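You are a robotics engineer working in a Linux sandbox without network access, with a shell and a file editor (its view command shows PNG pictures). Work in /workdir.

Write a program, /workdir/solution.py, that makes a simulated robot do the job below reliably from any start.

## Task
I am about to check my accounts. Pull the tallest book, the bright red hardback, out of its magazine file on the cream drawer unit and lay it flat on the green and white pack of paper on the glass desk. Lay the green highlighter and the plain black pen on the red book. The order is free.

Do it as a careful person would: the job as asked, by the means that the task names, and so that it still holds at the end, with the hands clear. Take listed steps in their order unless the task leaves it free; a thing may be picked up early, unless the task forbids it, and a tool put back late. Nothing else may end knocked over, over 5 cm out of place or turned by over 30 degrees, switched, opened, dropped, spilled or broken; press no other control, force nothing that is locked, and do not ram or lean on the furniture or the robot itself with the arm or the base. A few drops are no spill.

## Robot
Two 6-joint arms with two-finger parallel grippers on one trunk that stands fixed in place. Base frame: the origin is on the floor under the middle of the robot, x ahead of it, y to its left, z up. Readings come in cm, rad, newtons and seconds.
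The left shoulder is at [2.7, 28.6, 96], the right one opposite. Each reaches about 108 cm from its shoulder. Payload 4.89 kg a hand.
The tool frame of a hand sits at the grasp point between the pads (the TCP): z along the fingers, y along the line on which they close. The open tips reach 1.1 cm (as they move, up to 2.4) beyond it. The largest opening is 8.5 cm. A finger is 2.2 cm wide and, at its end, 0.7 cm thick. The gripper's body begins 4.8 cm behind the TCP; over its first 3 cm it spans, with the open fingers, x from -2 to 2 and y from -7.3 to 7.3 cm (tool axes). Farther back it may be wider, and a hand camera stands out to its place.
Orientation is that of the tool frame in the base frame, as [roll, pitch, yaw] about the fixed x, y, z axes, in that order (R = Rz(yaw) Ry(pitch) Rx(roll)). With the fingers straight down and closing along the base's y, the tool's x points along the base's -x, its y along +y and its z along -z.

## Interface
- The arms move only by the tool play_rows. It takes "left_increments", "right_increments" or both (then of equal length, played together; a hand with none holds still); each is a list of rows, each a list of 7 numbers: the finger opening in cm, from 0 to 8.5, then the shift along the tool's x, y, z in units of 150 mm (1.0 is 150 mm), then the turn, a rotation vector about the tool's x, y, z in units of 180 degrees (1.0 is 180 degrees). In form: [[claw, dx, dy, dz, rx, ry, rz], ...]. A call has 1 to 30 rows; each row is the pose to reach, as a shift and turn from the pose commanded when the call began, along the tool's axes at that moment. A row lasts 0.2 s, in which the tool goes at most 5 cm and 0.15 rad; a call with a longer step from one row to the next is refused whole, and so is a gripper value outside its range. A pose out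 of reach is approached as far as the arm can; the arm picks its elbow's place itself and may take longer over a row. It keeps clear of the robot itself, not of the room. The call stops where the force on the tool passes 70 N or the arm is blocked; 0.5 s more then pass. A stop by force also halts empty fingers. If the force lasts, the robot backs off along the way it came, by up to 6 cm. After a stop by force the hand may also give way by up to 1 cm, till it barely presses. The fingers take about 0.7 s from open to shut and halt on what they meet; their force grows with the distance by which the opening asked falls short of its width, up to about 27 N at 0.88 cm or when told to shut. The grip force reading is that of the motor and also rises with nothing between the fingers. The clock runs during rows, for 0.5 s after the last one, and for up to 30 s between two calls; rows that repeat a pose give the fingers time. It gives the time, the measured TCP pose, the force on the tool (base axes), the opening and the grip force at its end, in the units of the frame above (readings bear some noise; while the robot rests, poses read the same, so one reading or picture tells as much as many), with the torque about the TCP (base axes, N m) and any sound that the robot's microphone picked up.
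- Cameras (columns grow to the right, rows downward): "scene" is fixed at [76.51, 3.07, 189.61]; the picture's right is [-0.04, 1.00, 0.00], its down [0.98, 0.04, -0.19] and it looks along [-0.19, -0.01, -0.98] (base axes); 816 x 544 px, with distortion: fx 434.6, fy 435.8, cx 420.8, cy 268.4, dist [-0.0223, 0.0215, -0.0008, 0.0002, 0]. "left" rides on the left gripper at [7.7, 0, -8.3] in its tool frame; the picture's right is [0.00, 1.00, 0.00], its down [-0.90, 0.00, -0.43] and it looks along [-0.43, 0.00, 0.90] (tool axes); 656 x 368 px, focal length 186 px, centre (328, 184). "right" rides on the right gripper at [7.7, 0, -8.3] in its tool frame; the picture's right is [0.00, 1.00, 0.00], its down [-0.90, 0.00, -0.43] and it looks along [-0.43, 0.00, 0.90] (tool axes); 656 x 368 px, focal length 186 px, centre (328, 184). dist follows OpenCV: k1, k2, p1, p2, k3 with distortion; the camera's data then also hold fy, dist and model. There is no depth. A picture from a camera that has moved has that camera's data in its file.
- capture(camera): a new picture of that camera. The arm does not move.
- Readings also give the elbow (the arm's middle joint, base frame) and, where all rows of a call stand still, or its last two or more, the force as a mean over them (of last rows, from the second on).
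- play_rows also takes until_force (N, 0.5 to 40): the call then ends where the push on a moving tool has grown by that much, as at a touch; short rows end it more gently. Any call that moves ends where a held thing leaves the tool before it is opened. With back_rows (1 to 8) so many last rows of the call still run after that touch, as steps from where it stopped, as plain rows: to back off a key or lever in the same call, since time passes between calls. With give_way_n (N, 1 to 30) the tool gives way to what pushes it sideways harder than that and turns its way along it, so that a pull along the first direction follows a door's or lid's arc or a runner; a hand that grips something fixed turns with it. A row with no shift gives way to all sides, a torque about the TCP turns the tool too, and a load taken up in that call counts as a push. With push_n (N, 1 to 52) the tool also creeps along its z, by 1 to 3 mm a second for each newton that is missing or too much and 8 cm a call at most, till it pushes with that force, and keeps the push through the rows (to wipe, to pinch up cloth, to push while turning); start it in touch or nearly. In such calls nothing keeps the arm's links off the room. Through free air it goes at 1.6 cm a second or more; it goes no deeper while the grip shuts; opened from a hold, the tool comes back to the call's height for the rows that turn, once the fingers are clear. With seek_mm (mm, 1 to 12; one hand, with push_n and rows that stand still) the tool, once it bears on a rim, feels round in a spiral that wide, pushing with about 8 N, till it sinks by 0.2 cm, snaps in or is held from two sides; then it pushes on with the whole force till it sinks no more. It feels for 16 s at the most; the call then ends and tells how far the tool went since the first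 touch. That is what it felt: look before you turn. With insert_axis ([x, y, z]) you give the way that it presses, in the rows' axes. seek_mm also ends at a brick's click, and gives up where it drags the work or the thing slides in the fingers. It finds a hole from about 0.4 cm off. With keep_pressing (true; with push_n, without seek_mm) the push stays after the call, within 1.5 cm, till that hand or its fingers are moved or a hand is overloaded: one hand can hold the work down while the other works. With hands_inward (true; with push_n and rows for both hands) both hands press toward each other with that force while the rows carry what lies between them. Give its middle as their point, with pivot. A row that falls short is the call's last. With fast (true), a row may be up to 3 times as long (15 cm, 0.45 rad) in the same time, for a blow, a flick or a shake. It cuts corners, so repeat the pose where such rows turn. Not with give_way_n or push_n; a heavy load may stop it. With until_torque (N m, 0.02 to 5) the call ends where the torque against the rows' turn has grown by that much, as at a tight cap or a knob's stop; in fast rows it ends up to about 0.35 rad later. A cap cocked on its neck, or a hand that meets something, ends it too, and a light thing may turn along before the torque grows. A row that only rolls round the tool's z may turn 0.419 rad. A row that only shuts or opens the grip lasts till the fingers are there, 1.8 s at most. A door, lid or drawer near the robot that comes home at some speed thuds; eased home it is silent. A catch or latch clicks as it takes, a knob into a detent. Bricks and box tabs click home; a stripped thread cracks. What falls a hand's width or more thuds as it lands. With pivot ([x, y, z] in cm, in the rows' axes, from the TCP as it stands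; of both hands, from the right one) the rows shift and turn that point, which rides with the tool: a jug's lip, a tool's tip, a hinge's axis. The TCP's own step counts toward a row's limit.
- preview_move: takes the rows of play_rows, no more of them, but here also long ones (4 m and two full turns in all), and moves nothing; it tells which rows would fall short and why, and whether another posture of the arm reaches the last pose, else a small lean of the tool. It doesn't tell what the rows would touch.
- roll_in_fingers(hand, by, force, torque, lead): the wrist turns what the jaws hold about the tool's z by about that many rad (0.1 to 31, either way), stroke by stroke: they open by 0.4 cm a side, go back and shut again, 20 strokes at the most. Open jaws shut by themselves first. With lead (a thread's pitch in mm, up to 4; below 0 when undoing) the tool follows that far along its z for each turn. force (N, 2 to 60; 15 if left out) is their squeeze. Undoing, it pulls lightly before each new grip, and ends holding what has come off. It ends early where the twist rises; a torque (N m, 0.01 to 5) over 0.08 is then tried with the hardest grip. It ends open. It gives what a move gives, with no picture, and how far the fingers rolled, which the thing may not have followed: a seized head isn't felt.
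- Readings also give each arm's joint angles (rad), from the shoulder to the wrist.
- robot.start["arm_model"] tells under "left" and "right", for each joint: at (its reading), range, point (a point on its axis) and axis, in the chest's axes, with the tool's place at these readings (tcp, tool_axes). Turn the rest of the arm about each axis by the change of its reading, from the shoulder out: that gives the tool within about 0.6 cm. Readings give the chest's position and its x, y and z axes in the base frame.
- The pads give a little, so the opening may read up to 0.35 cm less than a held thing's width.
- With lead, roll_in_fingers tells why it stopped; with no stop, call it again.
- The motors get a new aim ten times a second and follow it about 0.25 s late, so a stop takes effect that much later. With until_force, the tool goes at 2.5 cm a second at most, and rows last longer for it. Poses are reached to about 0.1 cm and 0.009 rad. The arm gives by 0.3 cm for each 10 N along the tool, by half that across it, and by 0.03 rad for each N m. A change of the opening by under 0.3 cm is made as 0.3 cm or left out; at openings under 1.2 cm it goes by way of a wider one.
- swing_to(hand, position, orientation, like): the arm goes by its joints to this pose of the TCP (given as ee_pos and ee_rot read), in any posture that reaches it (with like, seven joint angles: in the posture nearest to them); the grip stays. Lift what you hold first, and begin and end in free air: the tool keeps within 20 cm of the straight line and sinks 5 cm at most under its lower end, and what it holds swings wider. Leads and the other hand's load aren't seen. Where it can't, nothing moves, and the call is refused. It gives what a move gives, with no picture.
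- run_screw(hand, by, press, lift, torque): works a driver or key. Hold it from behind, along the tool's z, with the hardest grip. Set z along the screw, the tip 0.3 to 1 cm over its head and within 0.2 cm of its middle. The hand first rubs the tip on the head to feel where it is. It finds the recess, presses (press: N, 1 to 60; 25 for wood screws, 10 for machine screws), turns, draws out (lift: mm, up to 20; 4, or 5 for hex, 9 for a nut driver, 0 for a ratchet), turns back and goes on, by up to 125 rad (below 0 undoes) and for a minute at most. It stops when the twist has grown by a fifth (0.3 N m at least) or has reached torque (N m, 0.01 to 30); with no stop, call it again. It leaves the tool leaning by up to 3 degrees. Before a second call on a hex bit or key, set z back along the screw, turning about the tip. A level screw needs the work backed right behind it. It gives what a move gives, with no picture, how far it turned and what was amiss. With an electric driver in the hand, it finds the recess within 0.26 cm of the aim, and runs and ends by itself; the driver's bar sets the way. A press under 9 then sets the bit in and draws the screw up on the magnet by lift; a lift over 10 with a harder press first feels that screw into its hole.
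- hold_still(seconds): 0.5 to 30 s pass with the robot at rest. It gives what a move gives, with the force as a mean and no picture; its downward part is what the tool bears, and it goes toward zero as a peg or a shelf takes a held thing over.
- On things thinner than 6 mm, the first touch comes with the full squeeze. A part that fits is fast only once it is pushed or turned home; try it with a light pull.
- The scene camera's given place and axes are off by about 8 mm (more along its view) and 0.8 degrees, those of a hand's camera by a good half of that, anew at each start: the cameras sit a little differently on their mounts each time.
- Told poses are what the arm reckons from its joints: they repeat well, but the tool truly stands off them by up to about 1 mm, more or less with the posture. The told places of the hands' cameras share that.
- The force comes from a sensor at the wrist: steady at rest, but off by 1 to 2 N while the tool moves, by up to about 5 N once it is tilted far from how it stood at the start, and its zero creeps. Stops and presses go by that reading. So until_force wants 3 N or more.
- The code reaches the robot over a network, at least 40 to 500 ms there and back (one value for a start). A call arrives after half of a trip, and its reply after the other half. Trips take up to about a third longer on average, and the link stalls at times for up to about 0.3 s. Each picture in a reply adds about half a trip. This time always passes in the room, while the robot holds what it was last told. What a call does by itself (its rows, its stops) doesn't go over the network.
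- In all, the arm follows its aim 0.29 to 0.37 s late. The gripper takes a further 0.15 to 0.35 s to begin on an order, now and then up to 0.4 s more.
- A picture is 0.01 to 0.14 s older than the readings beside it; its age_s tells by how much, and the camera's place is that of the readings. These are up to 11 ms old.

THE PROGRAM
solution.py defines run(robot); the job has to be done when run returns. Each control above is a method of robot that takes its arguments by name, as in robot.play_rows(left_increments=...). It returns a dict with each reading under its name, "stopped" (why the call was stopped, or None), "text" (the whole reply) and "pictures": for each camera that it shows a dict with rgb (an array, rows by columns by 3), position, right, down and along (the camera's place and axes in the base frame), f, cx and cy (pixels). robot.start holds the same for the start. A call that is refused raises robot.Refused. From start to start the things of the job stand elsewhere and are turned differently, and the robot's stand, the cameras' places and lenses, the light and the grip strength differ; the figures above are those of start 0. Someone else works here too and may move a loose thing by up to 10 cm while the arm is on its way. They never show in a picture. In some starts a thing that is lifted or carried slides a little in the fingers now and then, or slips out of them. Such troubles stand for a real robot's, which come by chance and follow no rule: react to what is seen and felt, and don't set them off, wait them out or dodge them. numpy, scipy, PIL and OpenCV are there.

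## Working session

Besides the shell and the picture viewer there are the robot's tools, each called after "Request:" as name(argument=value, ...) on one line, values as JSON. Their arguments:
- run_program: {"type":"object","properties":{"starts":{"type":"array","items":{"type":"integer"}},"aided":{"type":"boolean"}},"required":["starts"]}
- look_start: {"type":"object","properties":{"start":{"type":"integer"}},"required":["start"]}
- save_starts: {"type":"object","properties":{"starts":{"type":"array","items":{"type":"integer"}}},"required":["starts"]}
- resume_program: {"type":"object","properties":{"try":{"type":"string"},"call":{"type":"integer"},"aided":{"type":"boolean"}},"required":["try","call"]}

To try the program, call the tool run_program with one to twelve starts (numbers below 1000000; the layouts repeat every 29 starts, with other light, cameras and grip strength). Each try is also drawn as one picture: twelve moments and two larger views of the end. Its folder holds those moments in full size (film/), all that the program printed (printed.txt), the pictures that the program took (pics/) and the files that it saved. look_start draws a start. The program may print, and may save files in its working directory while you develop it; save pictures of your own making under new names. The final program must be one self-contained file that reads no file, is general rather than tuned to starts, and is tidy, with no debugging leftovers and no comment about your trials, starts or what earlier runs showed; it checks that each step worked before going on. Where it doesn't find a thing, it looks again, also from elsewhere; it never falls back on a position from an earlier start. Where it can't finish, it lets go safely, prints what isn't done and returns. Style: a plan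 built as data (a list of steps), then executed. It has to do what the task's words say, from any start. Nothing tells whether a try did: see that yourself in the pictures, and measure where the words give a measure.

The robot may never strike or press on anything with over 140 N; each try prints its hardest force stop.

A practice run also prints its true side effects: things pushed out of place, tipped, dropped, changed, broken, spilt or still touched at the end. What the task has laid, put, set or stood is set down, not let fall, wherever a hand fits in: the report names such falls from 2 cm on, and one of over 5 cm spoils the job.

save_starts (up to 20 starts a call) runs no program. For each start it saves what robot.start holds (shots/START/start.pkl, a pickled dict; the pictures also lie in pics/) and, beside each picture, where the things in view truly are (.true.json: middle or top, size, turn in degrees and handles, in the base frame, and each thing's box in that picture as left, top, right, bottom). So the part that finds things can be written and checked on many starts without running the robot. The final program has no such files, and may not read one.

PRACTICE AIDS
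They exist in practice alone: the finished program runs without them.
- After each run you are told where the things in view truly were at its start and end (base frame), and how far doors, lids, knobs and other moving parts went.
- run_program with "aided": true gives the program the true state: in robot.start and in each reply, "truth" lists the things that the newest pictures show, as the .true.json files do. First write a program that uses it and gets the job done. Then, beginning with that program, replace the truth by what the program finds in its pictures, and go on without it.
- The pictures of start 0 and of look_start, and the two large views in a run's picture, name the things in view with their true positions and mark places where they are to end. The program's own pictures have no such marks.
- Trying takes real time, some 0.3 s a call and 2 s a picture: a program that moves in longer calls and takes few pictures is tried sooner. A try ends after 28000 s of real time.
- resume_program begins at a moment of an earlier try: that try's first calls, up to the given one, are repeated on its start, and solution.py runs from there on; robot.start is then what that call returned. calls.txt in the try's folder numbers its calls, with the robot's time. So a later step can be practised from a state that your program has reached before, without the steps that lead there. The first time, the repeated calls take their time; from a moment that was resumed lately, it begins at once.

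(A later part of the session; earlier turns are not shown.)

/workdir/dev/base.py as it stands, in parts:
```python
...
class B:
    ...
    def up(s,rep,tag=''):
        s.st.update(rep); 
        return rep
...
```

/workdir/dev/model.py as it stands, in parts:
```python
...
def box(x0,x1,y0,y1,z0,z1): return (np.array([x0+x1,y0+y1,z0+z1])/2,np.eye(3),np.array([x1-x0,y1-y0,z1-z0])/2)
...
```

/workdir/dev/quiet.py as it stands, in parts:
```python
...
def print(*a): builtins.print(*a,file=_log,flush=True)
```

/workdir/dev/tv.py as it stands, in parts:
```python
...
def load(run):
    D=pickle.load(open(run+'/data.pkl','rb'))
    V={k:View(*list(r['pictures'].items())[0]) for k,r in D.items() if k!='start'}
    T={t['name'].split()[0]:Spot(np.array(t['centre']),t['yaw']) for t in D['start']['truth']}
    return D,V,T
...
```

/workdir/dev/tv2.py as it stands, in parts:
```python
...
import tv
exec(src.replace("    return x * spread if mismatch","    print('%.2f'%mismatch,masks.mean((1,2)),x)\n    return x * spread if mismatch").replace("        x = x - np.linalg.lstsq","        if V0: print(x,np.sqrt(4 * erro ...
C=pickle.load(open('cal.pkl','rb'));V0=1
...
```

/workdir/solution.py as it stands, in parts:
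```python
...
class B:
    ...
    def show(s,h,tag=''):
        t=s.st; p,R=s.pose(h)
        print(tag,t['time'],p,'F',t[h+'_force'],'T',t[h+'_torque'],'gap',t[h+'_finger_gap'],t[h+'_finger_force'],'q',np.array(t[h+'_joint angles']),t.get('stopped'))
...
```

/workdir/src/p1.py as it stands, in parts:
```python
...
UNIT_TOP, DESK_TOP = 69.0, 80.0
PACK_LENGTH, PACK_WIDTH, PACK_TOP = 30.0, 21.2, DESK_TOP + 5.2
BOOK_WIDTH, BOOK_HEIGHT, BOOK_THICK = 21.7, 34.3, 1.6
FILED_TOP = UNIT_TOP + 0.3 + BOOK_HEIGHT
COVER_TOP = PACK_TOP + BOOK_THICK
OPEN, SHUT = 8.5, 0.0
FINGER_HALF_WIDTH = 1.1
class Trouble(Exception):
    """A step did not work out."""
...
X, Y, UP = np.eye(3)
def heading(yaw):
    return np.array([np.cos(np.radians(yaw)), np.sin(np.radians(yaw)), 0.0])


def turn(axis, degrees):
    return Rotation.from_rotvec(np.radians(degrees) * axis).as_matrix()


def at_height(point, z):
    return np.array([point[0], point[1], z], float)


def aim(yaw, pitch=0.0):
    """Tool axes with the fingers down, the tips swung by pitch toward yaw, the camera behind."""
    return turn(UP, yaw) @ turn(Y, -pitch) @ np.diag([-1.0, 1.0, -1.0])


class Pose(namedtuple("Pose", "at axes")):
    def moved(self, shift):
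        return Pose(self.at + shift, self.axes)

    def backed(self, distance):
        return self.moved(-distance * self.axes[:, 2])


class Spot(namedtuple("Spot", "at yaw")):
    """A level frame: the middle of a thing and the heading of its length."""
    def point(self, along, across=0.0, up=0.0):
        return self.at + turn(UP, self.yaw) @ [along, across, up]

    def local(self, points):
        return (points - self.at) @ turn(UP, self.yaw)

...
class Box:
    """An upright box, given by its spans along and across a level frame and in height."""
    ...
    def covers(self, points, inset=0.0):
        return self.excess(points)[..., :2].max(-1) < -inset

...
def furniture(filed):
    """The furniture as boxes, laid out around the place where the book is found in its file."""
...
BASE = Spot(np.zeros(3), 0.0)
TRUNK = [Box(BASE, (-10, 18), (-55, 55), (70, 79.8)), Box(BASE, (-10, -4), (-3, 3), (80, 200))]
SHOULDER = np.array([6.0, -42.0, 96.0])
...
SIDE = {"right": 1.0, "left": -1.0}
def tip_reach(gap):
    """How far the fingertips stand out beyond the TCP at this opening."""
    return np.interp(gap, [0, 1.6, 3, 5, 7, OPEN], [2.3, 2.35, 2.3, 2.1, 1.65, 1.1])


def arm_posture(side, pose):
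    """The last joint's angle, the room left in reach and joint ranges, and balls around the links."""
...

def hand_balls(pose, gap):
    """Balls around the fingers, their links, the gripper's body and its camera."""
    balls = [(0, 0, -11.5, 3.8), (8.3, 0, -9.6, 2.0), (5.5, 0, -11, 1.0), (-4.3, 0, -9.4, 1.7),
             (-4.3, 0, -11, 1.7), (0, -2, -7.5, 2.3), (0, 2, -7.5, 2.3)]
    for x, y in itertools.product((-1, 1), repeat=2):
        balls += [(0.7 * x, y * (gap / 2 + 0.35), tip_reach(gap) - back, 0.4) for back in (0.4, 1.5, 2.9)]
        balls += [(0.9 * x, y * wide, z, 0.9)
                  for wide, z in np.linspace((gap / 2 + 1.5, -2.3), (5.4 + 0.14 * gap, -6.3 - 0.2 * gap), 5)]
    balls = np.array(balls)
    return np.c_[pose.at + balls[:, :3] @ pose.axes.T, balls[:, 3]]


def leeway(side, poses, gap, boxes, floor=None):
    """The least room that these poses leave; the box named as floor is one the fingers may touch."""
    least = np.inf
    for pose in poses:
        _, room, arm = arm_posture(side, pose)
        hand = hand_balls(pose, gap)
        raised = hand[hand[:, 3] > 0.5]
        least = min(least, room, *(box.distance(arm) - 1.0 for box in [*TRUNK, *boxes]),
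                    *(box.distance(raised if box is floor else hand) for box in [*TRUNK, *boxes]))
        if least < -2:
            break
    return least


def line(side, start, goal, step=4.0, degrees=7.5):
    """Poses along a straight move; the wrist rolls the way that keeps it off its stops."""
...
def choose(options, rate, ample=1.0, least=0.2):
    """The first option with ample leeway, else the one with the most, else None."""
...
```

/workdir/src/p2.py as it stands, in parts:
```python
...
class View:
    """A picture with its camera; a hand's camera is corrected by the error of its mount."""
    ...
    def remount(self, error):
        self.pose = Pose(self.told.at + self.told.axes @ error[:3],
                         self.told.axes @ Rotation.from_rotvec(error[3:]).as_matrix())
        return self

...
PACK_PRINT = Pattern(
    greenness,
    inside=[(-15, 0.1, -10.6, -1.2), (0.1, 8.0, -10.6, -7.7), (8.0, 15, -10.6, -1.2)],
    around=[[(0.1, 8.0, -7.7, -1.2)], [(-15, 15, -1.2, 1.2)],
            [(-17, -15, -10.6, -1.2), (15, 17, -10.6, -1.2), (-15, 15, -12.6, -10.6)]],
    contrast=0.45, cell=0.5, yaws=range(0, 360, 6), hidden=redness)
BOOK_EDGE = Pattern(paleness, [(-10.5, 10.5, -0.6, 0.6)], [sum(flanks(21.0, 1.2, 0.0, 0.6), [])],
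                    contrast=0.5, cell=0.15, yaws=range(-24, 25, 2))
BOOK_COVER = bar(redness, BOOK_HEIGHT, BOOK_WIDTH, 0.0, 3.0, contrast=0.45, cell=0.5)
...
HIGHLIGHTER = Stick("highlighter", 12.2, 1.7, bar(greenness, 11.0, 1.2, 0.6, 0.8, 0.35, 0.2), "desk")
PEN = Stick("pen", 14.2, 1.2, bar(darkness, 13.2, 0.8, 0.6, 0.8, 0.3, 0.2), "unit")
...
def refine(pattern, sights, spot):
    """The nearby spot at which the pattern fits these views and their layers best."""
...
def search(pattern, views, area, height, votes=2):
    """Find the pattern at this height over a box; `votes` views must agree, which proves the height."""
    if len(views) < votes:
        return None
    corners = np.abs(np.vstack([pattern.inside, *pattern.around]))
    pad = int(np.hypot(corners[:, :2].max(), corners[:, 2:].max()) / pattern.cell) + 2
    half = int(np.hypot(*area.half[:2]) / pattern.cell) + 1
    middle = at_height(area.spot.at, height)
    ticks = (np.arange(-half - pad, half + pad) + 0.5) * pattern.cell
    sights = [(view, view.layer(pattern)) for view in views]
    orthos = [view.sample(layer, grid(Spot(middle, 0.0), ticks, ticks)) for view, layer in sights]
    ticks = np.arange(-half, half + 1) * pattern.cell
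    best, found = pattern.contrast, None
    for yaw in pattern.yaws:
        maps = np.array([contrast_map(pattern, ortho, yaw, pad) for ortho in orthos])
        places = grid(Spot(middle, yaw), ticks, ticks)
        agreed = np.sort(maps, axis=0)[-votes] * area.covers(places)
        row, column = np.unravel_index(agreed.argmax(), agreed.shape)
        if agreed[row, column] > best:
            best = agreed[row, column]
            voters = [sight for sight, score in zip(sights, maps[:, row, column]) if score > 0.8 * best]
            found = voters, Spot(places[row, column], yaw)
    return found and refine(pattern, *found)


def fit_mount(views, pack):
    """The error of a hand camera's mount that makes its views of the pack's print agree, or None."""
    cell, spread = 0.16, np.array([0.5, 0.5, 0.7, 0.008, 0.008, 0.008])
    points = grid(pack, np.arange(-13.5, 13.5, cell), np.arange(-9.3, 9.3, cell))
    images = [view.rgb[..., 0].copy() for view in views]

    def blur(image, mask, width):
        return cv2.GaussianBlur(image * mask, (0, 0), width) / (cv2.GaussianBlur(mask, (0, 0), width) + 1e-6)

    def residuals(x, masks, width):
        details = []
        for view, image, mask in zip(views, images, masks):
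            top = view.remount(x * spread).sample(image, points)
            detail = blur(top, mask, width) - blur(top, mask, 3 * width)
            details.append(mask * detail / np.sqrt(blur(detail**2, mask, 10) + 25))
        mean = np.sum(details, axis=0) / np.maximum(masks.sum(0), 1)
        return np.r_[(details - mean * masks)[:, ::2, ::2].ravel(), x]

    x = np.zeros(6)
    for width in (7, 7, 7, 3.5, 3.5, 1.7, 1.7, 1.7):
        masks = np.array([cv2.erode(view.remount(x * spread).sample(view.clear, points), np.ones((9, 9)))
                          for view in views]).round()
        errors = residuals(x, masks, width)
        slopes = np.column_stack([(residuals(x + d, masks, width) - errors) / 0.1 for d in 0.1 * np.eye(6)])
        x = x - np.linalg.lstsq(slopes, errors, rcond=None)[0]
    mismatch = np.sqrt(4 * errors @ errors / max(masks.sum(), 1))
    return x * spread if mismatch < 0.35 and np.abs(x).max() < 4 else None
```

```bash
cd /workdir/src; python3 - <<'E'
s=open('p2.py').read()
s=s.replace("""np.column_stack([(residuals(x + d, masks, width) - errors) / 0.1 for d in 0.1 * np.eye(6)])""","""np.column_stack([(residuals(x + d, masks, width) - residuals(x - d, masks, width)) / 0.2
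                                  for d in 0.1 * np.eye(6)])""")
open('p2.py','w').write(s)
s=open('p1.py').read()
s=s.replace('''def hand_balls(pose, gap):
    """Balls around the fingers, their links, the gripper's body and its camera."""
    balls = [(0, 0, -11.5, 3.8), (8.3, 0, -9.6, 2.0), (5.5, 0, -11, 1.0), (-4.3, 0, -9.4, 1.7),
             (-4.3, 0, -11, 1.7), (0, -2, -7.5, 2.3), (0, 2, -7.5, 2.3)]''','''def hand_balls(gap):
    """Balls, in the tool's frame, around the fingers, their links, the gripper's body and its camera."""
    balls = [(0, 0, -11.5, 3.8), (8.3, 0, -9.6, 2.0), (5.5, 0, -11, 1.0), (-4.3, 0, -9.4, 1.7),
             (-4.3, 0, -11, 1.7), (0, -2, -7.5, 2.3), (0, 2, -7.5, 2.3)]''')
s=s.replace('''    balls = np.array(balls)
    return np.c_[pose.at + balls[:, :3] @ pose.axes.T, balls[:, 3]]


def leeway(side, poses, gap, boxes, floor=None):
    """The least room that these poses leave; the box named as floor is one the fingers may touch."""
    least = np.inf
    for pose in poses:
        _, room, arm = arm_posture(side, pose)
        hand = hand_balls(pose, gap)
        raised = hand[hand[:, 3] > 0.5]
        least = min(least, room, *(box.distance(arm) - 1.0 for box in [*TRUNK, *boxes]),
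                    *(box.distance(raised if box is floor else hand) for box in [*TRUNK, *boxes]))
        if least < -2:
            break
    return least
''','''    return np.array(balls)


def leeway(side, poses, shape, boxes, touched=()):
    """The least room in cm that these poses leave; the fingers alone may meet the boxes in `touched`."""
    least, boxes = np.inf, [*TRUNK, *boxes]
    for pose in poses:
        _, room, arm = arm_posture(side, pose)
        whole = np.vstack([np.c_[pose.at + shape[:, :3] @ pose.axes.T, shape[:, 3]], arm + [0, 0, 0, 1.0]])
        fingerless = whole[whole[:, 3] > 0.5]
        least = min(least, room, *(box.distance(fingerless if box in touched else whole) for box in boxes))
        if least < -1:
            break
    return least


def fingertips_at(point, axes, gap):
    """The pose that puts the middle of the fingertips over the point, their lowest corner at its height."""
    return Pose(point - tip_reach(gap) * axes[:, 2] + FINGER_HALF_WIDTH * abs(axes[2, 0]) * UP, axes)
''')
open('p1.py','w').write(s)
E
cat > p3.py <<'E'
# ---------------------------------------------------------------- moving

ROWS_PER_CALL = 23
PARKED = {"left": Pose(np.array([44.0, 58, 120]), aim(-80, 32)), "right": Pose(np.array([44.0, -36, 120]), aim(65, 30))}


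class Hand:
    """One arm with its gripper and camera."""

    def __init__(self, robot, side):
        self.robot, self.side = robot, side
        self.gap, self.mount = OPEN, np.zeros(6)
        self.read(robot.start)

    def read(self, reply):
        rotation = Rotation.from_euler("xyz", reply[f"{self.side}_ee_rot"])
        self.pose = Pose(np.array(reply[f"{self.side}_ee_pos"]), rotation.as_matrix())
        self.width = reply[f"{self.side}_finger_gap"]
        self.load = -reply[f"{self.side}_force"][2]

    def play(self, poses, gaps=None, **guard):
        """Run through the poses; returns why the arm stopped early, or None."""
        steps = list(zip(poses, np.broadcast_to(self.gap if gaps is None else gaps, len(poses))))
        for first in range(0, len(steps), ROWS_PER_CALL):
            at, axes = self.pose
            rows = np.array([[gap, *((pose.at - at) @ axes / 15),
                              *(Rotation.from_matrix(axes.T @ pose.axes).as_rotvec() / np.pi)]
                             for pose, gap in steps[first:first + ROWS_PER_CALL]])
            reply = self.robot.play_rows(**{f"{self.side}_increments": rows.tolist()}, **guard)
            self.gap = rows[-1, 0]
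            self.read(reply)
            if reply["stopped"]:
                return reply["stopped"]
        return None

    def follow(self, poses, gaps=None, **guard):
        """Run through the poses to their end, and come to rest there."""
        rest = None if gaps is None else np.r_[gaps, gaps[-1]]
        stopped = self.play([*poses, poses[-1]], rest, **guard)
        if stopped or np.linalg.norm(self.pose.at - poses[-1].at) > 1.5:
            raise Trouble(stopped or f"the {self.side} hand fell short of its aim")

    def move(self, goal, step=4.0, degrees=7.5, **guard):
        self.follow(line(self.side, self.pose, goal, step, degrees), **guard)

    def feel(self, shift, force, step=0.2):
        """Go slowly by the shift at most; tells whether a touch ended it."""
        return bool(self.play(line(self.side, self.pose, self.pose.moved(shift), step), until_force=force))

    def grip(self, gap):
        if gap != self.gap:
            self.play([self.pose] * 2, gap)

    def expect_hold(self, name, width):
        if not width - 0.5 < self.width < width + 0.6:
            raise Trouble(f"the {name} is not held as it should be (fingers {self.width:.1f} cm apart)")

    def view(self):
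        return View(self.side, self.robot.capture(camera=self.side)["pictures"][self.side], self.mount)


# A sight is a way to look at a point: swerve from the shoulder's bearing, twist, lean, distance.
CALIBRATION_SIGHTS = [(0, -90, 10, 21), (-35, 0, 30, 33), (35, 0, 25, 24), (0, 90, 10, 21)]
SEARCH_SIGHTS = [(-30, 0, 15, 25), (35, 0, 15, 25), (0, 0, 0, 28), (80, 0, 20, 27), (-70, 0, 20, 27), (0, 0, 35, 30)]
FILE_SIGHTS = [(-45, 0, 30, 24), (0, 0, 30, 24), (-25, 0, 45, 28), (20, 0, 45, 30)]
FILE_AREA = Box(BASE, (72, 106), (-30, 12), (0, FILED_TOP))
PACK_AREA = Box(BASE, (28, 80), (-15, 45), (0, PACK_TOP))


def viewpoint(side, target, swerve, twist, lean, distance):
    """A pose from which the target shows in the hand's camera, clear of the fingers."""
    dx, dy, _ = target - SHOULDER * [1, SIDE[side], 1]
    bearing = np.degrees(np.arctan2(dy, dx)) + SIDE[side] * swerve
    axes = turn(heading(bearing + 90), -lean) @ aim(bearing + SIDE[side] * twist)
    return Pose(target - axes @ [0.2 * distance, 0, distance], axes)


class Job:
    """The robot's hands, and what they have found out about the room so far."""

    def __init__(self, robot):
        self.robot = robot
        self.hands = {side: Hand(robot, side) for side in SIDE}
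        self.boxes = {}
        self.pack = self.filed = self.book = self.laying = self.carried = None

    def travel(self, hand, goal, held=np.empty((0, 4))):
        """Go to a pose by the lowest route that keeps clear of everything known."""
        shape = np.vstack([hand_balls(hand.gap), held])

        def rate(poses):
            return leeway(hand.side, poses, shape, self.boxes.values())

        def route(height):
            corners = [pose.moved(UP * (height - pose.at[2])) for pose in (hand.pose, goal) if pose.at[2] < height]
            return sum((line(hand.side, *leg) for leg in itertools.pairwise([hand.pose, *corners, goal])), [])

        at_ends = rate([hand.pose, goal])
        poses = choose(map(route, (0, 94, 100, 107, 114, 121)), rate, min(2.5, at_ends) - 0.1, min(0.0, at_ends - 0.5))
        if not poses:
            raise Trouble(f"there is no clear way for the {hand.side} hand")
        hand.follow(poses)

    def park(self, side):
        hand = self.hands[side]
        if np.linalg.norm(hand.pose.at - PARKED[side].at) > 2:
            self.travel(hand, PARKED[side])
        hand.grip(OPEN)

    def use(self, side):
        """Get the other hand out of the way, and give this one."""
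        self.park("left" if side == "right" else "right")
        return self.hands[side]

    def views(self, side, target, sights):
        """Views of the target from each of the sights that this hand can take up."""
        for sight in sights:
            pose = viewpoint(side, target, *sight)
            if leeway(side, [pose], hand_balls(OPEN), self.boxes.values()) > 1.0:
                hand = self.use(side)
                self.travel(hand, pose)
                hand.grip(OPEN)
                yield hand.view()

    def look_for(self, pattern, area, height, sides, sights=SEARCH_SIGHTS):
        """Look from one place after another, until two views agree on where the pattern is."""
        views = []
        for side in sides:
            for view in self.views(side, at_height(area.spot.at, height), sights):
                views.append(view)
                spot = search(pattern, views, area, height)
                if spot:
                    return spot
        return None

    def sides_for(self, point):
        """Both sides, with the one first that has the shorter way to the point."""
        def way(side):
            parked = np.linalg.norm(self.hands[side].pose.at - PARKED[side].at) < 2
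            return np.linalg.norm(point - SHOULDER * [1, SIDE[side], 1]) + 20 * parked
        return sorted(SIDE, key=way)

    def note_pack(self, pack):
        self.pack = pack
        self.boxes["pack"] = Box.around(pack, PACK_LENGTH, PACK_WIDTH, (DESK_TOP, PACK_TOP))

    def let_go(self):
        """Set down whatever a hand still holds, and take the hand up and away from there."""
        for hand in self.hands.values():
            if hand.gap == SHUT:
                hand.read(self.robot.hold_still(seconds=1.0))
                if hand.width > 0.5:
                    hand.feel(-35 * UP, 4, step=0.4)
                    hand.grip(hand.width + 1.5)
            if hand.gap != OPEN:
                hand.play(line(hand.side, hand.pose, hand.pose.backed(7), 1.0))
                hand.grip(OPEN)


def around(spot, reach):
    return Box.around(spot, 2 * reach, 2 * reach, (0, spot.at[2]))


# ---------------------------------------------------------------- reaching down to things

# A reach brings the fingertips down at `low`; a push then goes on from there by `stroke`.
Reach = namedtuple("Reach", "side low gap stroke", defaults=[np.zeros(3)])
LAST_DROP, HOVER = 2.2, 11.0


def above(pose):
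    return pose.moved(LAST_DROP * UP)


def reach_leeway(job, reach, touched):
    boxes, end = job.boxes.values(), reach.low.moved(reach.stroke)
    near = [reach.low, end, above(reach.low), above(reach.low).backed(HOVER / 2)]
    room = leeway(reach.side, near, hand_balls(reach.gap), boxes, [job.boxes[name] for name in touched])
    if room < 0:
        return room
    hover = above(reach.low).backed(HOVER)
    high = hover.moved(UP * max(0, COVER_TOP + 8 - hover.at[2]))
    return min(room, leeway(reach.side, [hover, high], hand_balls(OPEN), boxes))


def go_over(job, reach):
    hand = job.use(reach.side)
    job.travel(hand, above(reach.low).backed(HOVER))
    return hand


def go_down(hand, reach):
    """From the hover down to the reach's low pose, feeling for anything in the way."""
    hand.grip(reach.gap)
    hand.move(above(reach.low), step=2.0)
    if hand.feel(reach.low.at - hand.pose.at, 4) and hand.pose.at[2] > reach.low.at[2] + 0.4:
        raise Trouble("the fingers met something on their way down")


def go_up(hand):
    near = above(hand.pose)
    hand.follow(line(hand.side, hand.pose, near, 0.6) + line(hand.side, near, near.backed(HOVER), 2.0))


def pushes(job, edge, yaw, distance, thickness, gap, offsets):
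    """Ways to push a thing toward yaw by the point `edge` of its foot, the handiest first."""
    way = heading(yaw)
    for lean, offset, side, flip in itertools.product((0, -12, 12, -24, 24, -36), offsets, job.sides_for(edge), (0, 180)):
        axes = aim(yaw + flip, lean if flip else -lean)
        slack = 0.45 + max(0.0, thickness * np.tan(np.radians(lean)))
        tips = edge - (FINGER_HALF_WIDTH + slack) * way + offset * heading(yaw + 90) + 0.3 * UP
        yield Reach(side, fingertips_at(tips, axes, gap), gap, (distance + 0.45) * way)


def push(job, reach):
    hand = go_over(job, reach)
    go_down(hand, reach)
    hand.feel(reach.stroke, 15, step=0.3)
    hand.move(hand.pose.moved(-0.5 * reach.stroke / np.linalg.norm(reach.stroke)), step=0.5)
    go_up(hand)
    hand.grip(OPEN)


E
cat > p4.py <<'E'
# ---------------------------------------------------------------- the survey

def find_pack(job):
    for side in SIDE:
        job.park(side)
    scene = View("scene", job.robot.capture(camera="scene")["pictures"]["scene"])
    pack = search(PACK_PRINT, [scene, *(hand.view() for hand in job.hands.values())], PACK_AREA, PACK_TOP, votes=1)
    pack = pack or job.look_for(PACK_PRINT, PACK_AREA, PACK_TOP, ("left", "right"))
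    if not pack:
        raise Trouble("the pack of paper is not to be seen")
    job.note_pack(pack)


def calibrate(job, side):
    """Find how this hand's camera sits on its mount, and with that the pack's exact place."""
    views = list(job.views(side, job.pack.at, CALIBRATION_SIGHTS))
    mount = fit_mount(views, job.pack) if len(views) > 2 else None
    if mount is None:
        raise Trouble(f"the {side} camera's views of the pack do not agree")
    job.hands[side].mount = mount
    job.note_pack(search(PACK_PRINT, [view.remount(mount) for view in views], around(job.pack, 4), PACK_TOP) or job.pack)


# ---------------------------------------------------------------- the book

PULL_PITCH = 52.0       # the wrist leans back this far to reach the top of the filed book
PULL_OFFSET = 2.0       # the TCP holds the top edge this far from its middle, toward the spine
PULL_LIFT, PULL_BACK = 19.5, 27.0
SEAT_DEPTH = 1.3        # the TCP's depth below the top edge while the book is lowered
FOOT_OFFSET = 13.8      # the book's foot lies this far from the pack's middle, so its head overhangs
FIRST_RISE = 72.0
CLEAR_OF_PACK = 2.5


def pull_hold(top):
    """The hand's pose on the top edge of an upright book."""
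    return Pose(top.point(-PULL_OFFSET, 0, -0.15), aim(top.yaw, PULL_PITCH))


class Laying:
    """One way to lay the book: stand it on the pack, take a deeper hold, and lower it about its foot.

    Its head goes toward the heading `toward`. The hand turns with it down to the angle `last_rise`,
    and from there the book sinks on the lower finger while the jaws open.
    """

    def __init__(self, pack, toward, pitch, last_rise, stand_offset):
        self.pack, self.yaw, self.last_rise = pack, toward - 90, last_rise
        self.way = heading(toward)
        self.stand = Spot(pack.at + stand_offset * self.way, min(self.yaw, 135))
        self.foot = pack.at - FOOT_OFFSET * self.way
        self.hold = Pose(np.array([-0.5 * np.sin(np.radians(pitch)), -BOOK_THICK / 2, BOOK_HEIGHT - SEAT_DEPTH]),
                         aim(0, pitch))
        self.standing = pull_hold(Spot(self.stand.point(0, 0, BOOK_HEIGHT), self.stand.yaw))
        self.seated = self.holding(self.stand.point(0, BOOK_THICK / 2), self.stand.yaw, 90)

    def holding(self, foot, yaw, rise):
        axes = turn(UP, yaw) @ turn(X, rise - 90)
        return Pose(foot + axes @ self.hold.at, axes @ self.hold.axes)

    def leaning(self, rise):
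        return self.holding(self.foot, self.yaw, rise)

    def shifting(self, rows):
        """Poses that bring the lifted book from where it stood to over its foot's place."""
        start = self.stand.point(0, BOOK_THICK / 2)
        return [self.holding(start + t * (self.foot - start) + CLEAR_OF_PACK * UP,
                             self.stand.yaw + t * (self.yaw - self.stand.yaw), 90 + t * (FIRST_RISE - 90))
                for t in np.linspace(0, 1, rows + 1)[1:]]

    def sinking(self, rows):
        """Poses and openings for the last part of the way down."""
        def head(rise):
            return BOOK_HEIGHT * turn(UP, self.yaw) @ turn(X, rise - 90) @ UP

        start = self.leaning(self.last_rise)
        upper_face = turn(UP, self.yaw) @ turn(X, self.last_rise - 90) @ -Y
        rises = np.linspace(self.last_rise, -1.0, rows + 1)[1:]
        gaps = np.interp(rises, [0.23 * self.last_rise, self.last_rise], [6.0, BOOK_THICK])
        return [start.moved(head(rise) - head(self.last_rise) + upper_face * (gap - BOOK_THICK) / 2)
                .backed(tip_reach(gap) - tip_reach(BOOK_THICK)) for rise, gap in zip(rises, gaps)], gaps

    def withdrawal(self):
        return 4.5 * self.way + 1.5 * UP

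    def leeway(self, boxes):
        sunk = self.sinking(1)[0][0]
        held = [self.standing.moved(CLEAR_OF_PACK * UP), self.seated, *self.shifting(3), self.leaning(self.last_rise)]
        return min(leeway("right", held, hand_balls(BOOK_THICK), boxes),
                   leeway("right", [sunk, sunk.moved(self.withdrawal())], hand_balls(6.0), boxes))


def plan_laying(job):
    def options():
        along = (job.pack.yaw - 140) % 180 + 140
        for skew, more_rise, more_pitch, more_offset in itertools.product(
                (0, 10, -10, 20, -20, 35), (0, 7), (0, -15, 15), (0, 5)):
            toward = along + skew
            last_rise, stand_offset = (38, 0) if toward < 225 else (25, 5)
            pitch = np.interp(toward, [180, 270], [35, -20]) + more_pitch
            yield Laying(job.pack, toward, pitch, last_rise + more_rise, stand_offset + more_offset)

    boxes = [box for name, box in job.boxes.items() if name != "pack"]
    job.laying = choose(options(), lambda laying: laying.leeway(boxes), ample=0.5, least=-1.0)
    if not job.laying:
        raise Trouble("the pack lies where the book cannot be laid on it")


def pack_has_moved(job):
    """Look at the pack with the free hand, from elsewhere too if need be, and plan anew if it has moved."""
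    watcher, area = job.hands["left"], around(job.pack, 13)
    for shift in ([0, 0, 0], [14, -2, -4], [-10, -4, -6]):
        if any(shift):
            job.travel(watcher, PARKED["left"].moved(shift))
        pack = search(PACK_PRINT, [watcher.view()], area, PACK_TOP, votes=1)
        if pack:
            break
    job.park("left")
    if not pack or pack.near(job.pack, 1.5, 5):
        return False
    job.note_pack(pack)
    plan_laying(job)
    return True


def pull_book_out(job):
    top = job.look_for(BOOK_EDGE, FILE_AREA, FILED_TOP, ["right"], FILE_SIGHTS)
    if not top:
        raise Trouble("the book is not to be seen in its file")
    if not job.filed:
        job.filed = top
        job.boxes.update(furniture(top))
    plan_laying(job)
    hand, hold = job.use("right"), pull_hold(top)
    back = -heading(top.yaw)
    hand.move(hold.moved(20 * back + 14.5 * UP))
    again = search(BOOK_EDGE, [hand.view()], around(top, 4), FILED_TOP, votes=1)
    if not again or abs(top.local(again.at)[1]) > 0.6:
        raise Trouble("the book no longer stands where it was seen")
    hand.gap = 3.6
    hand.move(hold.moved(3 * back + 7.5 * UP))
    hand.move(hold.moved(0.6 * back + 3 * UP), step=1.5)
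    hand.move(hold, step=0.4, until_force=6)
    unloaded = hand.load
    hand.grip(SHUT)
    hand.expect_hold("book", BOOK_THICK)
    hand.move(hold.moved(3 * UP), step=0.8)
    hand.expect_hold("book", BOOK_THICK)
    if hand.load - unloaded < 4:
        raise Trouble("the book did not come up with the hand")
    hand.move(hold.moved(PULL_LIFT * UP), step=1.5)
    hand.move(hold.moved(PULL_LIFT * UP + PULL_BACK * back), step=2.0)
    hand.expect_hold("book", BOOK_THICK)


def stand_book(job):
    hand = job.hands["right"]
    pack_has_moved(job)
    for _ in range(3):
        hand.move(job.laying.standing.moved((CLEAR_OF_PACK + 1) * UP), step=2.0, degrees=5.7)
        if not pack_has_moved(job):
            break
    touched = hand.feel(-(CLEAR_OF_PACK + 2.5) * UP, 5, step=0.3)
    hand.expect_hold("book", BOOK_THICK)
    if not touched:
        raise Trouble("the pack is not under the book")
    hand.grip(BOOK_THICK + 0.6)
    hand.move(job.laying.seated, step=0.3, degrees=4.6)
    hand.grip(SHUT)
    hand.expect_hold("book", BOOK_THICK)


def lower_book(job):
    hand, laying = job.hands["right"], job.laying
    hand.follow(line(hand.side, hand.pose, laying.seated.moved(CLEAR_OF_PACK * UP), 0.6) + laying.shifting(15))
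    hand.feel(-(CLEAR_OF_PACK + 1) * UP, 3, step=0.3)
    hand.expect_hold("book", BOOK_THICK)
    if hand.pose.at[2] > laying.leaning(FIRST_RISE).at[2] + 0.4:
        hand.grip(BOOK_THICK + 0.5)
        hand.move(laying.leaning(FIRST_RISE), step=0.3)
        hand.grip(SHUT)
        hand.expect_hold("book", BOOK_THICK)
    hand.follow([laying.leaning(rise) for rise in np.linspace(FIRST_RISE, laying.last_rise, 16)[1:]])
    hand.follow(*laying.sinking(27))
    hand.move(hand.pose.moved(laying.withdrawal()), step=0.5)
    hand.move(hand.pose.moved(laying.way + 14 * UP), step=2.0)
    hand.grip(OPEN)


def book_lies_on_pack(job):
    """Whether the book's cover shows level at the height that it has on the pack, and over the pack."""
    job.book = job.look_for(BOOK_COVER, around(job.pack, 13), COVER_TOP, job.sides_for(job.pack.at))
    job.boxes.pop("book", None)
    if job.book:
        job.boxes["book"] = Box.around(job.book, BOOK_HEIGHT, BOOK_WIDTH, (PACK_TOP, COVER_TOP))
    return bool(job.book) and job.boxes["pack"].covers(job.book.at, inset=2)


def centre_book(job):
    """Push the book along its length and its width till it lies over the middle of the pack."""
    for _ in range(3):
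        offset = job.book.local(job.pack.at)[:2]
        axis = np.abs(offset).argmax()
        if abs(offset[axis]) < 1.5:
            return
        yaw = job.book.yaw + 90 * axis + 180 * (offset[axis] < 0)
        edge = at_height(job.book.at - (BOOK_HEIGHT, BOOK_WIDTH)[axis] / 2 * heading(yaw), PACK_TOP)
        reach = choose(pushes(job, edge, yaw, abs(offset[axis]), BOOK_THICK, 2.0, [0]),
                       lambda option: reach_leeway(job, option, ["pack", "book"]))
        if not reach:
            return
        push(job, reach)
        if not book_lies_on_pack(job):
            raise Trouble("the book is not on the pack after the push")


# ---------------------------------------------------------------- the highlighter and the pen

Carried = namedtuple("Carried", "side pitch offset")


def surfaces(job):
    """The areas where a pen may lie, each with the name of the box that bears it."""
    return [("unit", Box(job.filed, (-28.6, -11.9), (-21.7, 6.1), (0, UNIT_TOP))),
            ("desk", Box(job.filed, (-30, 4), (5.4, 38), (0, DESK_TOP))),
            ("desk", Box(job.filed, (-63.5, -28), (5.4, 56), (0, DESK_TOP))),
            ("book", job.boxes["book"])]


def locate(job, stick):
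    """Where the stick lies and on what, looking first where it belongs."""
    for floor, area in sorted(surfaces(job), key=lambda surface: surface[0] != stick.home):
        spot = job.look_for(stick.pattern, area, area.top + stick.width / 2, job.sides_for(area.spot.at)[:1])
        if spot:
            return spot, floor
    raise Trouble(f"the {stick.name} is not to be seen")


def stick_hold(spot, stick, pitch, offset, gap):
    """The hand's pose on a lying stick: fingers to both sides of it, their tips just off the ground."""
    corner = FINGER_HALF_WIDTH * np.clip(pitch / 20, -1, 1) * np.cos(np.radians(pitch))
    return fingertips_at(spot.point(offset + corner, 0, 0.15 - stick.width / 2), aim(spot.yaw, pitch), gap)


def plan_grasp(job, stick, spot, floor):
    """The handiest hold on the stick that leaves room for the hand, as a reach and what is then carried."""
    def options():
        ways = itertools.product((0, 10, -10, 20, -20, 30, -30, 40, -40), (0, 1.5, -1.5, 3, -3), (2.2, 1.3))
        for pitch, offset, spare in sorted(ways, key=lambda way: abs(way[0]) / 12 + abs(way[1]) - way[2]):
            for side, yaw in itertools.product(job.sides_for(spot.at), sorted_yaws):
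                low = stick_hold(Spot(spot.at, yaw), stick, pitch, offset, stick.width)
                yield Reach(side, low, stick.width + spare), Carried(side, pitch, offset)

    sorted_yaws = sorted((spot.yaw, spot.yaw + 180), key=lambda yaw: -heading(yaw) @ spot.at)
    return choose(options(), lambda option: reach_leeway(job, option[0], [floor]), ample=1.2, least=0.6)


def make_room(job, stick, spot, floor):
    """Push a stick sideways, away from what keeps the hand from taking it."""
    def options():
        for distance, yaw in itertools.product((4, 7), (spot.yaw + 90, spot.yaw - 90)):
            after = Spot(spot.at + distance * heading(yaw), spot.yaw)
            body = np.array([[*after.point(along), 0.4] for along in np.linspace(-0.5, 0.5, 5) * stick.length])
            free = all(box.distance(body) > 0 for box in job.boxes.values())
            if free and job.boxes[floor].covers(after.at, inset=3) and plan_grasp(job, stick, after, floor):
                edge = spot.at - stick.width / 2 * (heading(yaw) + UP)
                yield from pushes(job, edge, yaw, distance, stick.width / 2, 4.5, (0, 1.5, -1.5, 3, -3, 4.5, -4.5))

    reach = choose(options(), lambda option: reach_leeway(job, option, [floor]), ample=0.7, least=0.0)
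    if not reach:
        raise Trouble(f"there is no room for the hand at the {stick.name}")
    push(job, reach)


def pick_up(job, stick):
    job.boxes.pop(stick.name, None)
    spot = None
    for _ in range(6):
        if not spot:
            spot, floor = locate(job, stick)
        grasp = plan_grasp(job, stick, spot, floor)
        if not grasp:
            make_room(job, stick, spot, floor)
            spot = None
            continue
        hand = go_over(job, grasp[0])
        expected, spot = spot, search(stick.pattern, [hand.view()], around(spot, 3), spot.at[2], votes=1)
        if spot and spot.near(expected, 1.0, 5) and abs(expected.local(spot.at)[1]) < 0.3:
            break
    else:
        raise Trouble(f"the hand could not be brought over the {stick.name}")
    reach, job.carried = grasp
    go_down(hand, reach)
    hand.grip(SHUT)
    hand.expect_hold(stick.name, stick.width)
    go_up(hand)
    hand.expect_hold(stick.name, stick.width)


def lay_on_book(job, stick):
    side, pitch, offset = job.carried
    hand = job.hands[side]

    def options():
        for askew, along, flip in itertools.product((0, 30, -30, 60, -60, 90), (4.5, -4.5, 8, -8), (90, -90)):
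            spot = Spot(job.book.point(along, 0, stick.width / 2), job.book.yaw + flip + askew)
            body = np.array([[*spot.point(t * stick.length), 3.5] for t in np.linspace(-0.5, 0.5, 7)])
            if all(job.boxes[other.name].distance(body) > 0 for other in (PEN, HIGHLIGHTER) if other.name in job.boxes):
                yield spot, Reach(side, stick_hold(spot, stick, pitch, offset, stick.width), stick.width + 1.4)

    place = choose(options(), lambda option: reach_leeway(job, option[1], ["book"]))
    if not place:
        raise Trouble(f"there is no place on the book for the {stick.name}")
    spot, reach = place
    body = np.array([spot.point(t * stick.length) for t in np.linspace(-0.5, 0.5, 7)])
    held = np.c_[(body - reach.low.at) @ reach.low.axes, np.full(len(body), 1.5)]
    job.travel(hand, reach.low.moved(5 * UP), held)
    hand.expect_hold(stick.name, stick.width)
    hand.move(above(reach.low), step=1.0)
    if not hand.feel(-(LAST_DROP + 0.8) * UP, 3, step=0.15):
        raise Trouble(f"the book is not under the {stick.name}")
    hand.grip(reach.gap)
    go_up(hand)
    hand.grip(OPEN)


def stick_lies_on_book(job, stick):
    """Whether the stick shows at the height that it has on the book, with both its ends over the cover."""
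    cover = job.boxes["book"]
    spot = job.look_for(stick.pattern, cover, COVER_TOP + stick.width / 2, job.sides_for(job.book.at)[:1])
    job.boxes.pop(stick.name, None)
    if not spot or not all(cover.covers(spot.point(end * stick.length / 2)) for end in (-1, 1)):
        return False
    job.boxes[stick.name] = Box.around(spot, stick.length, stick.width, (COVER_TOP, COVER_TOP + stick.width))
    return True


# ---------------------------------------------------------------- the plan

# A step runs its actions, each a function with its further arguments, until its check holds.
Step = namedtuple("Step", "name actions check")
PLAN = [
    Step("find the pack of paper and set up the left camera", [(find_pack,), (calibrate, "left")], None),
    Step("set up the right camera", [(find_pack,), (calibrate, "right")], None),
    Step("lay the red book on the pack", [(pull_book_out,), (stand_book,), (lower_book,)], (book_lies_on_pack,)),
    Step("centre the book on the pack", [(centre_book,)], None),
    Step("lay the highlighter on the book", [(pick_up, HIGHLIGHTER), (lay_on_book, HIGHLIGHTER)],
         (stick_lies_on_book, HIGHLIGHTER)),
    Step("lay the black pen on the book", [(pick_up, PEN), (lay_on_book, PEN)], (stick_lies_on_book, PEN)),
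]
ATTEMPTS = 5


def attempt(job, label, actions):
    """Run the actions; tells whether they got through, and leaves the hands empty if they did not."""
    try:
        return all([function(job, *arguments) is not False for function, *arguments in actions])
    except (Trouble, job.robot.Refused) as trouble:
        print(f"{label}: {trouble}")
        job.let_go()
        return False


def carry_out(job, step):
    for _ in range(ATTEMPTS):
        worked = attempt(job, step.name, step.actions)
        if attempt(job, step.name, [step.check]) if step.check else worked:
            return True
    return False


def run(robot):
    job = Job(robot)
    undone = [step.name for step in PLAN if not carry_out(job, step)]
    attempt(job, "clear the hands", [(Job.park, side) for side in SIDE])
    print("Not done: " + "; ".join(undone) if undone else "Done.")
E
cd ../dev; cat > tp.py <<'E'
import json,glob,time,sys
src=''.join(open(f'../src/p{i}.py').read() for i in(1,2,3,4)); exec(src)
np.set_printoptions(precision=1,suppress=True,linewidth=200)
import pickle
class FR:
    def __init__(s,st): s.start=st
def setup(s):
    T={}
    for f in glob.glob(f'../shots/{s}/pics/*.true.json'):
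        j=json.load(open(f)); j=j if isinstance(j,list) else j.get('things',j)
        for t in j: T[t['name'].split()[0]]=Spot(np.array(t['centre'],float),t['yaw'])
    job=Job(FR(pickle.load(open(f'../shots/{s}/start.pkl','rb'))))
    for h in job.hands.values(): h.pose=PARKED[h.side]
    job.filed=Spot(at_height(T['red'].at,FILED_TOP),0); job.boxes.update(furniture(job.filed)); job.note_pack(Spot(at_height(T['ream'].at,PACK_TOP),T['ream'].yaw))
    return job,T
def setbook(job):
    job.book=Spot(at_height(job.pack.at,COVER_TOP),job.pack.yaw); job.boxes['book']=Box.around(job.book, BOOK_HEIGHT, BOOK_WIDTH, (PACK_TOP, COVER_TOP))
def pitch(p): return round(np.degrees(np.arccos(-p.axes[2,2])))
def push(job,r): print('   push',r.side,pitch(r.low),r.stroke,'%.1f'%reach_leeway(job,r,['unit','desk']),end='')
if __name__=='__main__':
  for s in range(29):
    job,T=setup(s); t=time.time()
    nv=lambda side,tg,S:''.join('x' if leeway(side,[viewpoint(side,tg,*g)],hand_balls(OPEN),job.boxes.values())>1 else '-' for g in S)
    print(s,nv('left',job.pack.at,CALIBRATION_SIGHTS),nv('right',job.pack.at,CALIBRATION_SIGHTS),nv('right',at_height(FILE_AREA.spot.at,FILED_TOP),FILE_SIGHTS),end=' ')
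    plan_laying(job); L=job.laying
    print('lay',round((L.yaw+90-job.pack.yaw+90)%180-90),round(pitch(L.hold)),L.last_rise,'%.1f'%L.leeway([b for n,b in job.boxes.items() if n!='pack']),end=' ')
    setbook(job)
    for n,a in surfaces(job): print(nv(job.sides_for(a.spot.at)[0],at_height(a.spot.at,a.top),SEARCH_SIGHTS),end=' ')
    for st,n in((HIGHLIGHTER,'highlighter'),(PEN,'plain')):
        sp=Spot(at_height(T[n].at,job.boxes[st.home].top+st.width/2),T[n].yaw); g=plan_grasp(job,st,sp,st.home)
        if g: print('|',*g[1],g[0].gap,'%.1f'%reach_leeway(job,g[0],[st.home]),end=' ')
        else:
            try: make_room(job,st,sp,st.home)
            except Trouble as e: print(e,end='')
    print(' t%.1f'%(time.time()-t))
E
python3 tp.py
```

```text
0 xxxx xxxx -xxx lay 0 35 38 1.9 xx--xx xxxxxx xxxxxx xxxxxx | left 10 0 3.9000000000000004 2.0 | right 10 0 3.4000000000000004 1.7  t0.1
1 xxxx xxxx -xxx lay 0 20 25 4.6 xx--xx xxxxxx xxxxxx xxxxxx | left 0 0 3.9000000000000004 2.6 | right 0 0 3.4000000000000004 2.5  t0.0
2 xxxx xxxx -xxx lay 0 35 25 3.5 xx--xx xx-xxx xxxxxx xxxxxx | right 10 0 3.9000000000000004 1.9 | right 0 0 3.4000000000000004 2.6  t0.1
3 xxxx xxxx -xxx lay 0 20 25 2.5 xx--xx xxxxxx xxxxxx xxxxxx | left 0 0 3.9000000000000004 2.8 | right 0 0 3.4000000000000004 3.9  t0.0
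4 xxxx xxxx -xxx lay 0 35 38 1.9 xx--xx xx-xxx xxxxxx xxxxxx | left 10 0 3.9000000000000004 1.3 | right 0 0 3.4000000000000004 3.9  t0.0
5 xxxx xxxx -xxx lay 0 35 38 1.9 xx--xx xx-xxx xxxxxx xxxxxx | left 0 0 3.9000000000000004 3.9 | right 0 0 3.4000000000000004 2.4  t0.0
6 xxxx xxxx -xxx lay 0 35 38 1.9 xx--xx xx-xxx xxxxxx xxxxxx | right 0 0 3.9000000000000004 1.7 | right 10 0 3.4000000000000004 1.3  t0.1
7 xxxx xxxx -xxx lay 0 20 25 2.5 xx--xx xx-xxx xxxxxx xxxxxx | left 0 0 3.9000000000000004 3.9 | right 0 0 3.4000000000000004 3.4  t0.0
8 xxxx xxxx -xxx lay 0 35 38 1.9 xx--xx xxxxxx xxxxxx xxxxxx | left 0 0 3.9000000000000004 3.2 | right 0 0 3.4000000000000004 3.1  t0.0
9 xxxx xxxx -xxx lay 0 35 38 1.9 xx--xx xxxxxx xxxxxx xxxxxx | left 0 0 3.9000000000000004 2.1    push right 12 [-4.4 -0.2  0. ] 0.6 t1.1
10 xxxx xxxx -xxx lay 0 35 38 1.9 xx--xx xx-xxx xxxxxx xxxxxx | right -10 0 3.9000000000000004 1.5 | right 40 -1.5 3.4000000000000004 1.9  t0.4
11 xxxx xxxx -xxx lay 0 35 38 1.9 xx--xx xx-xxx xxxxxx xxxxxx | right 0 0 3.9000000000000004 1.3 | right 10 0 3.4000000000000004 1.7  t0.1
12 xxxx xxxx -xxx lay 0 35 25 2.6 xx--xx xx-xxx xxxxxx xxxxxx | left 0 0 3.9000000000000004 3.9 | right 0 0 3.4000000000000004 3.9  t0.0
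13 xxxx xxxx -xxx lay 0 20 25 3.0 xx--xx xxxxxx xxxxxx xxxxxx | left 0 0 3.9000000000000004 3.9 | right 0 0 3.4000000000000004 2.4  t0.0
14 xxxx xxxx -xxx lay 0 35 38 1.9 xx--xx xxxxxx xxxxxx xxxxxx | left 0 0 3.9000000000000004 2.4 | right 10 0 3.4000000000000004 1.3  t0.0
15 xxxx xxxx -xxx lay 0 10 25 0.5 xx--xx xxxxxx xxxxxx xxxxxx | left 0 0 3.9000000000000004 3.9    push right 24 [-4.4  0.6  0. ] 1.0 t0.4
16 xxxx xxxx -xxx lay 0 35 38 1.9 xx--xx xx-xxx xxxxxx xxxxxx | left 0 0 3.9000000000000004 3.1 | right 0 0 3.4000000000000004 1.4  t0.0
17 xxxx xxxx -xxx lay 0 35 38 1.9 xx--xx xxxxxx xxxxxx xxxxxx | left 0 1.5 3.9000000000000004 1.3 | right 40 0 3.4000000000000004 1.8  t0.3
18 xxxx xxxx -xxx lay 0 14 25 2.5 xx--xx xxxxxx xxxxxx xxxxxx | left 0 0 3.9000000000000004 3.9    push right 24 [-4.4  0.1  0. ] 1.1 t0.6
19 xxxx xxxx -xxx lay 0 35 38 1.9 xx--xx xx-xxx xxxxxx xxxxxx    push left 24 [-4.2  1.4  0. ] 1.2| right 30 0 3.4000000000000004 1.6  t0.7
20 xxxx xxxx -xxx lay 0 13 25 2.2 xx--xx xx-xxx xxxxxx xxxxxx | left 0 0 3.9000000000000004 3.9    push right 12 [-4.4 -0.6  0. ] 1.0 t0.6
21 xxxx xxxx -xxx lay 0 35 38 1.9 xx--xx xxxxxx xxxxxx xxxxxx | left 0 0 3.9000000000000004 3.9 | right 0 0 3.4000000000000004 3.9  t0.0
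22 xxxx xxxx -xxx lay 0 35 38 1.9 xx--xx xxxxxx xxxxxx xxxxxx | left 0 0 3.9000000000000004 2.0 | right 0 0 3.4000000000000004 1.4  t0.0
23 xxxx xxxx -xxx lay 0 19 25 5.1 xx--xx xxxxxx xxxxxx xxxxxx | left 0 1.5 3.9000000000000004 1.2 | right 0 0 3.4000000000000004 3.9  t0.1
24 xxxx xxxx -xxx lay 0 20 25 0.8 xx--xx xxxxxx xxxxxx xxxxxx    push left 0 [ 4.4 -0.1  0. ] 0.8| right 0 0 3.4000000000000004 3.9  t0.9
25 xxxx xxxx -xxx lay 0 35 38 1.9 xx--xx xx-xxx xxxxxx xxxxxx | right 0 0 3.9000000000000004 2.4 | right 0 0 3.4000000000000004 3.4  t0.0
26 xxxx xxxx -xxx lay 0 35 38 1.9 xx--xx xxxxxx xxxxxx xxxxxx | left 0 0 3.9000000000000004 2.1 | right 0 0 3.4000000000000004 1.5  t0.0
27 xxxx xxxx -xxx lay 0 35 38 1.9 xx--xx xxxxxx xxxxxx xxxxxx | left 0 0 3.9000000000000004 3.4 | right 0 0 3.4000000000000004 2.6  t0.0
28 xxxx xxxx -xxx lay 0 35 38 1.9 xx--xx xxxxxx xxxxxx xxxxxx | left 0 0 3.9000000000000004 3.3 | right 0 0 3.4000000000000004 3.6  t0.0
```

```bash
cd /workdir/dev; cat > tail.py <<'E'


# ---- development logging only
import builtins, pickle, traceback, time as _time
np.set_printoptions(precision=2,suppress=True,linewidth=200)
_log=open('log.txt','w'); _data=[]; _n=[0]
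def L(*a): builtins.print(*a,file=_log,flush=True)
def print(*a): L('PRINT',*a); builtins.print(*a)
class _Robot:
    def __init__(s,r): s.r=r; s.start=r.start; s.Refused=r.Refused; s.last={}
    def __getattr__(s,name):
        def call(**kw):
            rep=getattr(s.r,name)(**kw); _n[0]+=1
            if name=='capture':
                for t in rep.get('truth',[]):
                    v=(t['centre'],t.get('yaw'),t.get('tilt')); k=t['name'][:5]
                    if s.last.get(k)!=v: L('      truth',k,*v); s.last[k]=v
                L('  #%d cap'%_n[0],kw['camera'])
            else:
                for h in('left','right'):
                    if h+'_increments' in kw or name!='play_rows':
                        L('  #%d %.1f'%(_n[0],rep['time']),h[0],rep[h+'_ee_pos'],'F',rep[h+'_force'],'T',rep[h+'_torque'],'gap',rep[h+'_finger_gap'],{k:v for k,v in kw.items() if 'incr' not in k} or '',(rep['stopped'] or '')[:110],[l for l in rep['text'].split('\n') if 'ound' in l or 'icroph' in l] or '')
            return rep
        return call
def _wrap(name,show=None):
    f=globals()[name]
    def g(*a,**k):
        if not show: L('>',name,*[x.name if hasattr(x,'name') else x for x in a[1:2]])
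        r=f(*a,**k)
        if show: show(a,k,r)
        return r
    globals()[name]=g; return f,g
_names={id(PACK_PRINT):'pack',id(BOOK_EDGE):'edge',id(BOOK_COVER):'cover',id(PEN.pattern):'pen',id(HIGHLIGHTER.pattern):'high'}
def _vs(vs): return [(v.rgb.astype(np.uint8),tuple(v.told),tuple(v.pose),v.focal,v.centre,v.lens) for v in vs]
def _s(a,k,r):
    if len(a[1])>=k.get('votes',2):
        L('    search',_names[id(a[0])],len(a[1]),'z',a[3],'->',r and (r.at,round(r.yaw,1)),'%.2f'%_BEST[0])
_BEST=[0]
_wrap('search',_s); _wrap('fit_mount',lambda a,k,r:L('    mount',r if r is None else (r[:3],np.degrees(r[3:])),'%.2f'%_BEST[0]))
_wrap('plan_grasp',lambda a,k,r:L('    grasp',r and (r[1],r[0].gap,r[0].low.at)))
_m=dict(_wrap(n) for n in 'find_pack calibrate pull_book_out stand_book lower_book book_lies_on_pack centre_book pick_up lay_on_book stick_lies_on_book make_room push'.split())
def _sub(x):
    if callable(x) and x in _m: return _m[x]
    if isinstance(x,list): return [_sub(y) for y in x]
    if isinstance(x,Step): return Step(*[_sub(y) for y in x])
    if type(x) is tuple: return tuple(_sub(y) for y in x)
    return x
PLAN=_sub(PLAN)
_run=run
def run(robot):
    try: _run(_Robot(robot))
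    except Exception: L(traceback.format_exc()); raise
E
cat > mk.py <<'E'
import sys
src=''.join(open(f'/workdir/src/p{i}.py').read() for i in(1,2,3,4))
if len(sys.argv)<2:
    src=src.replace("    return found and refine(pattern, *found)","    _BEST[0]=best\n    return found and refine(pattern, *found)").replace("    return x * spread if mismatch","    _BEST[0]=mismatch\n    return x * spread if mismatch")
    src+=open('/workdir/dev/tail.py').read()
open('/workdir/solution.py','w').write(src); compile(src,'s','exec')
E
python3 mk.py
```

```text
(no output)
```

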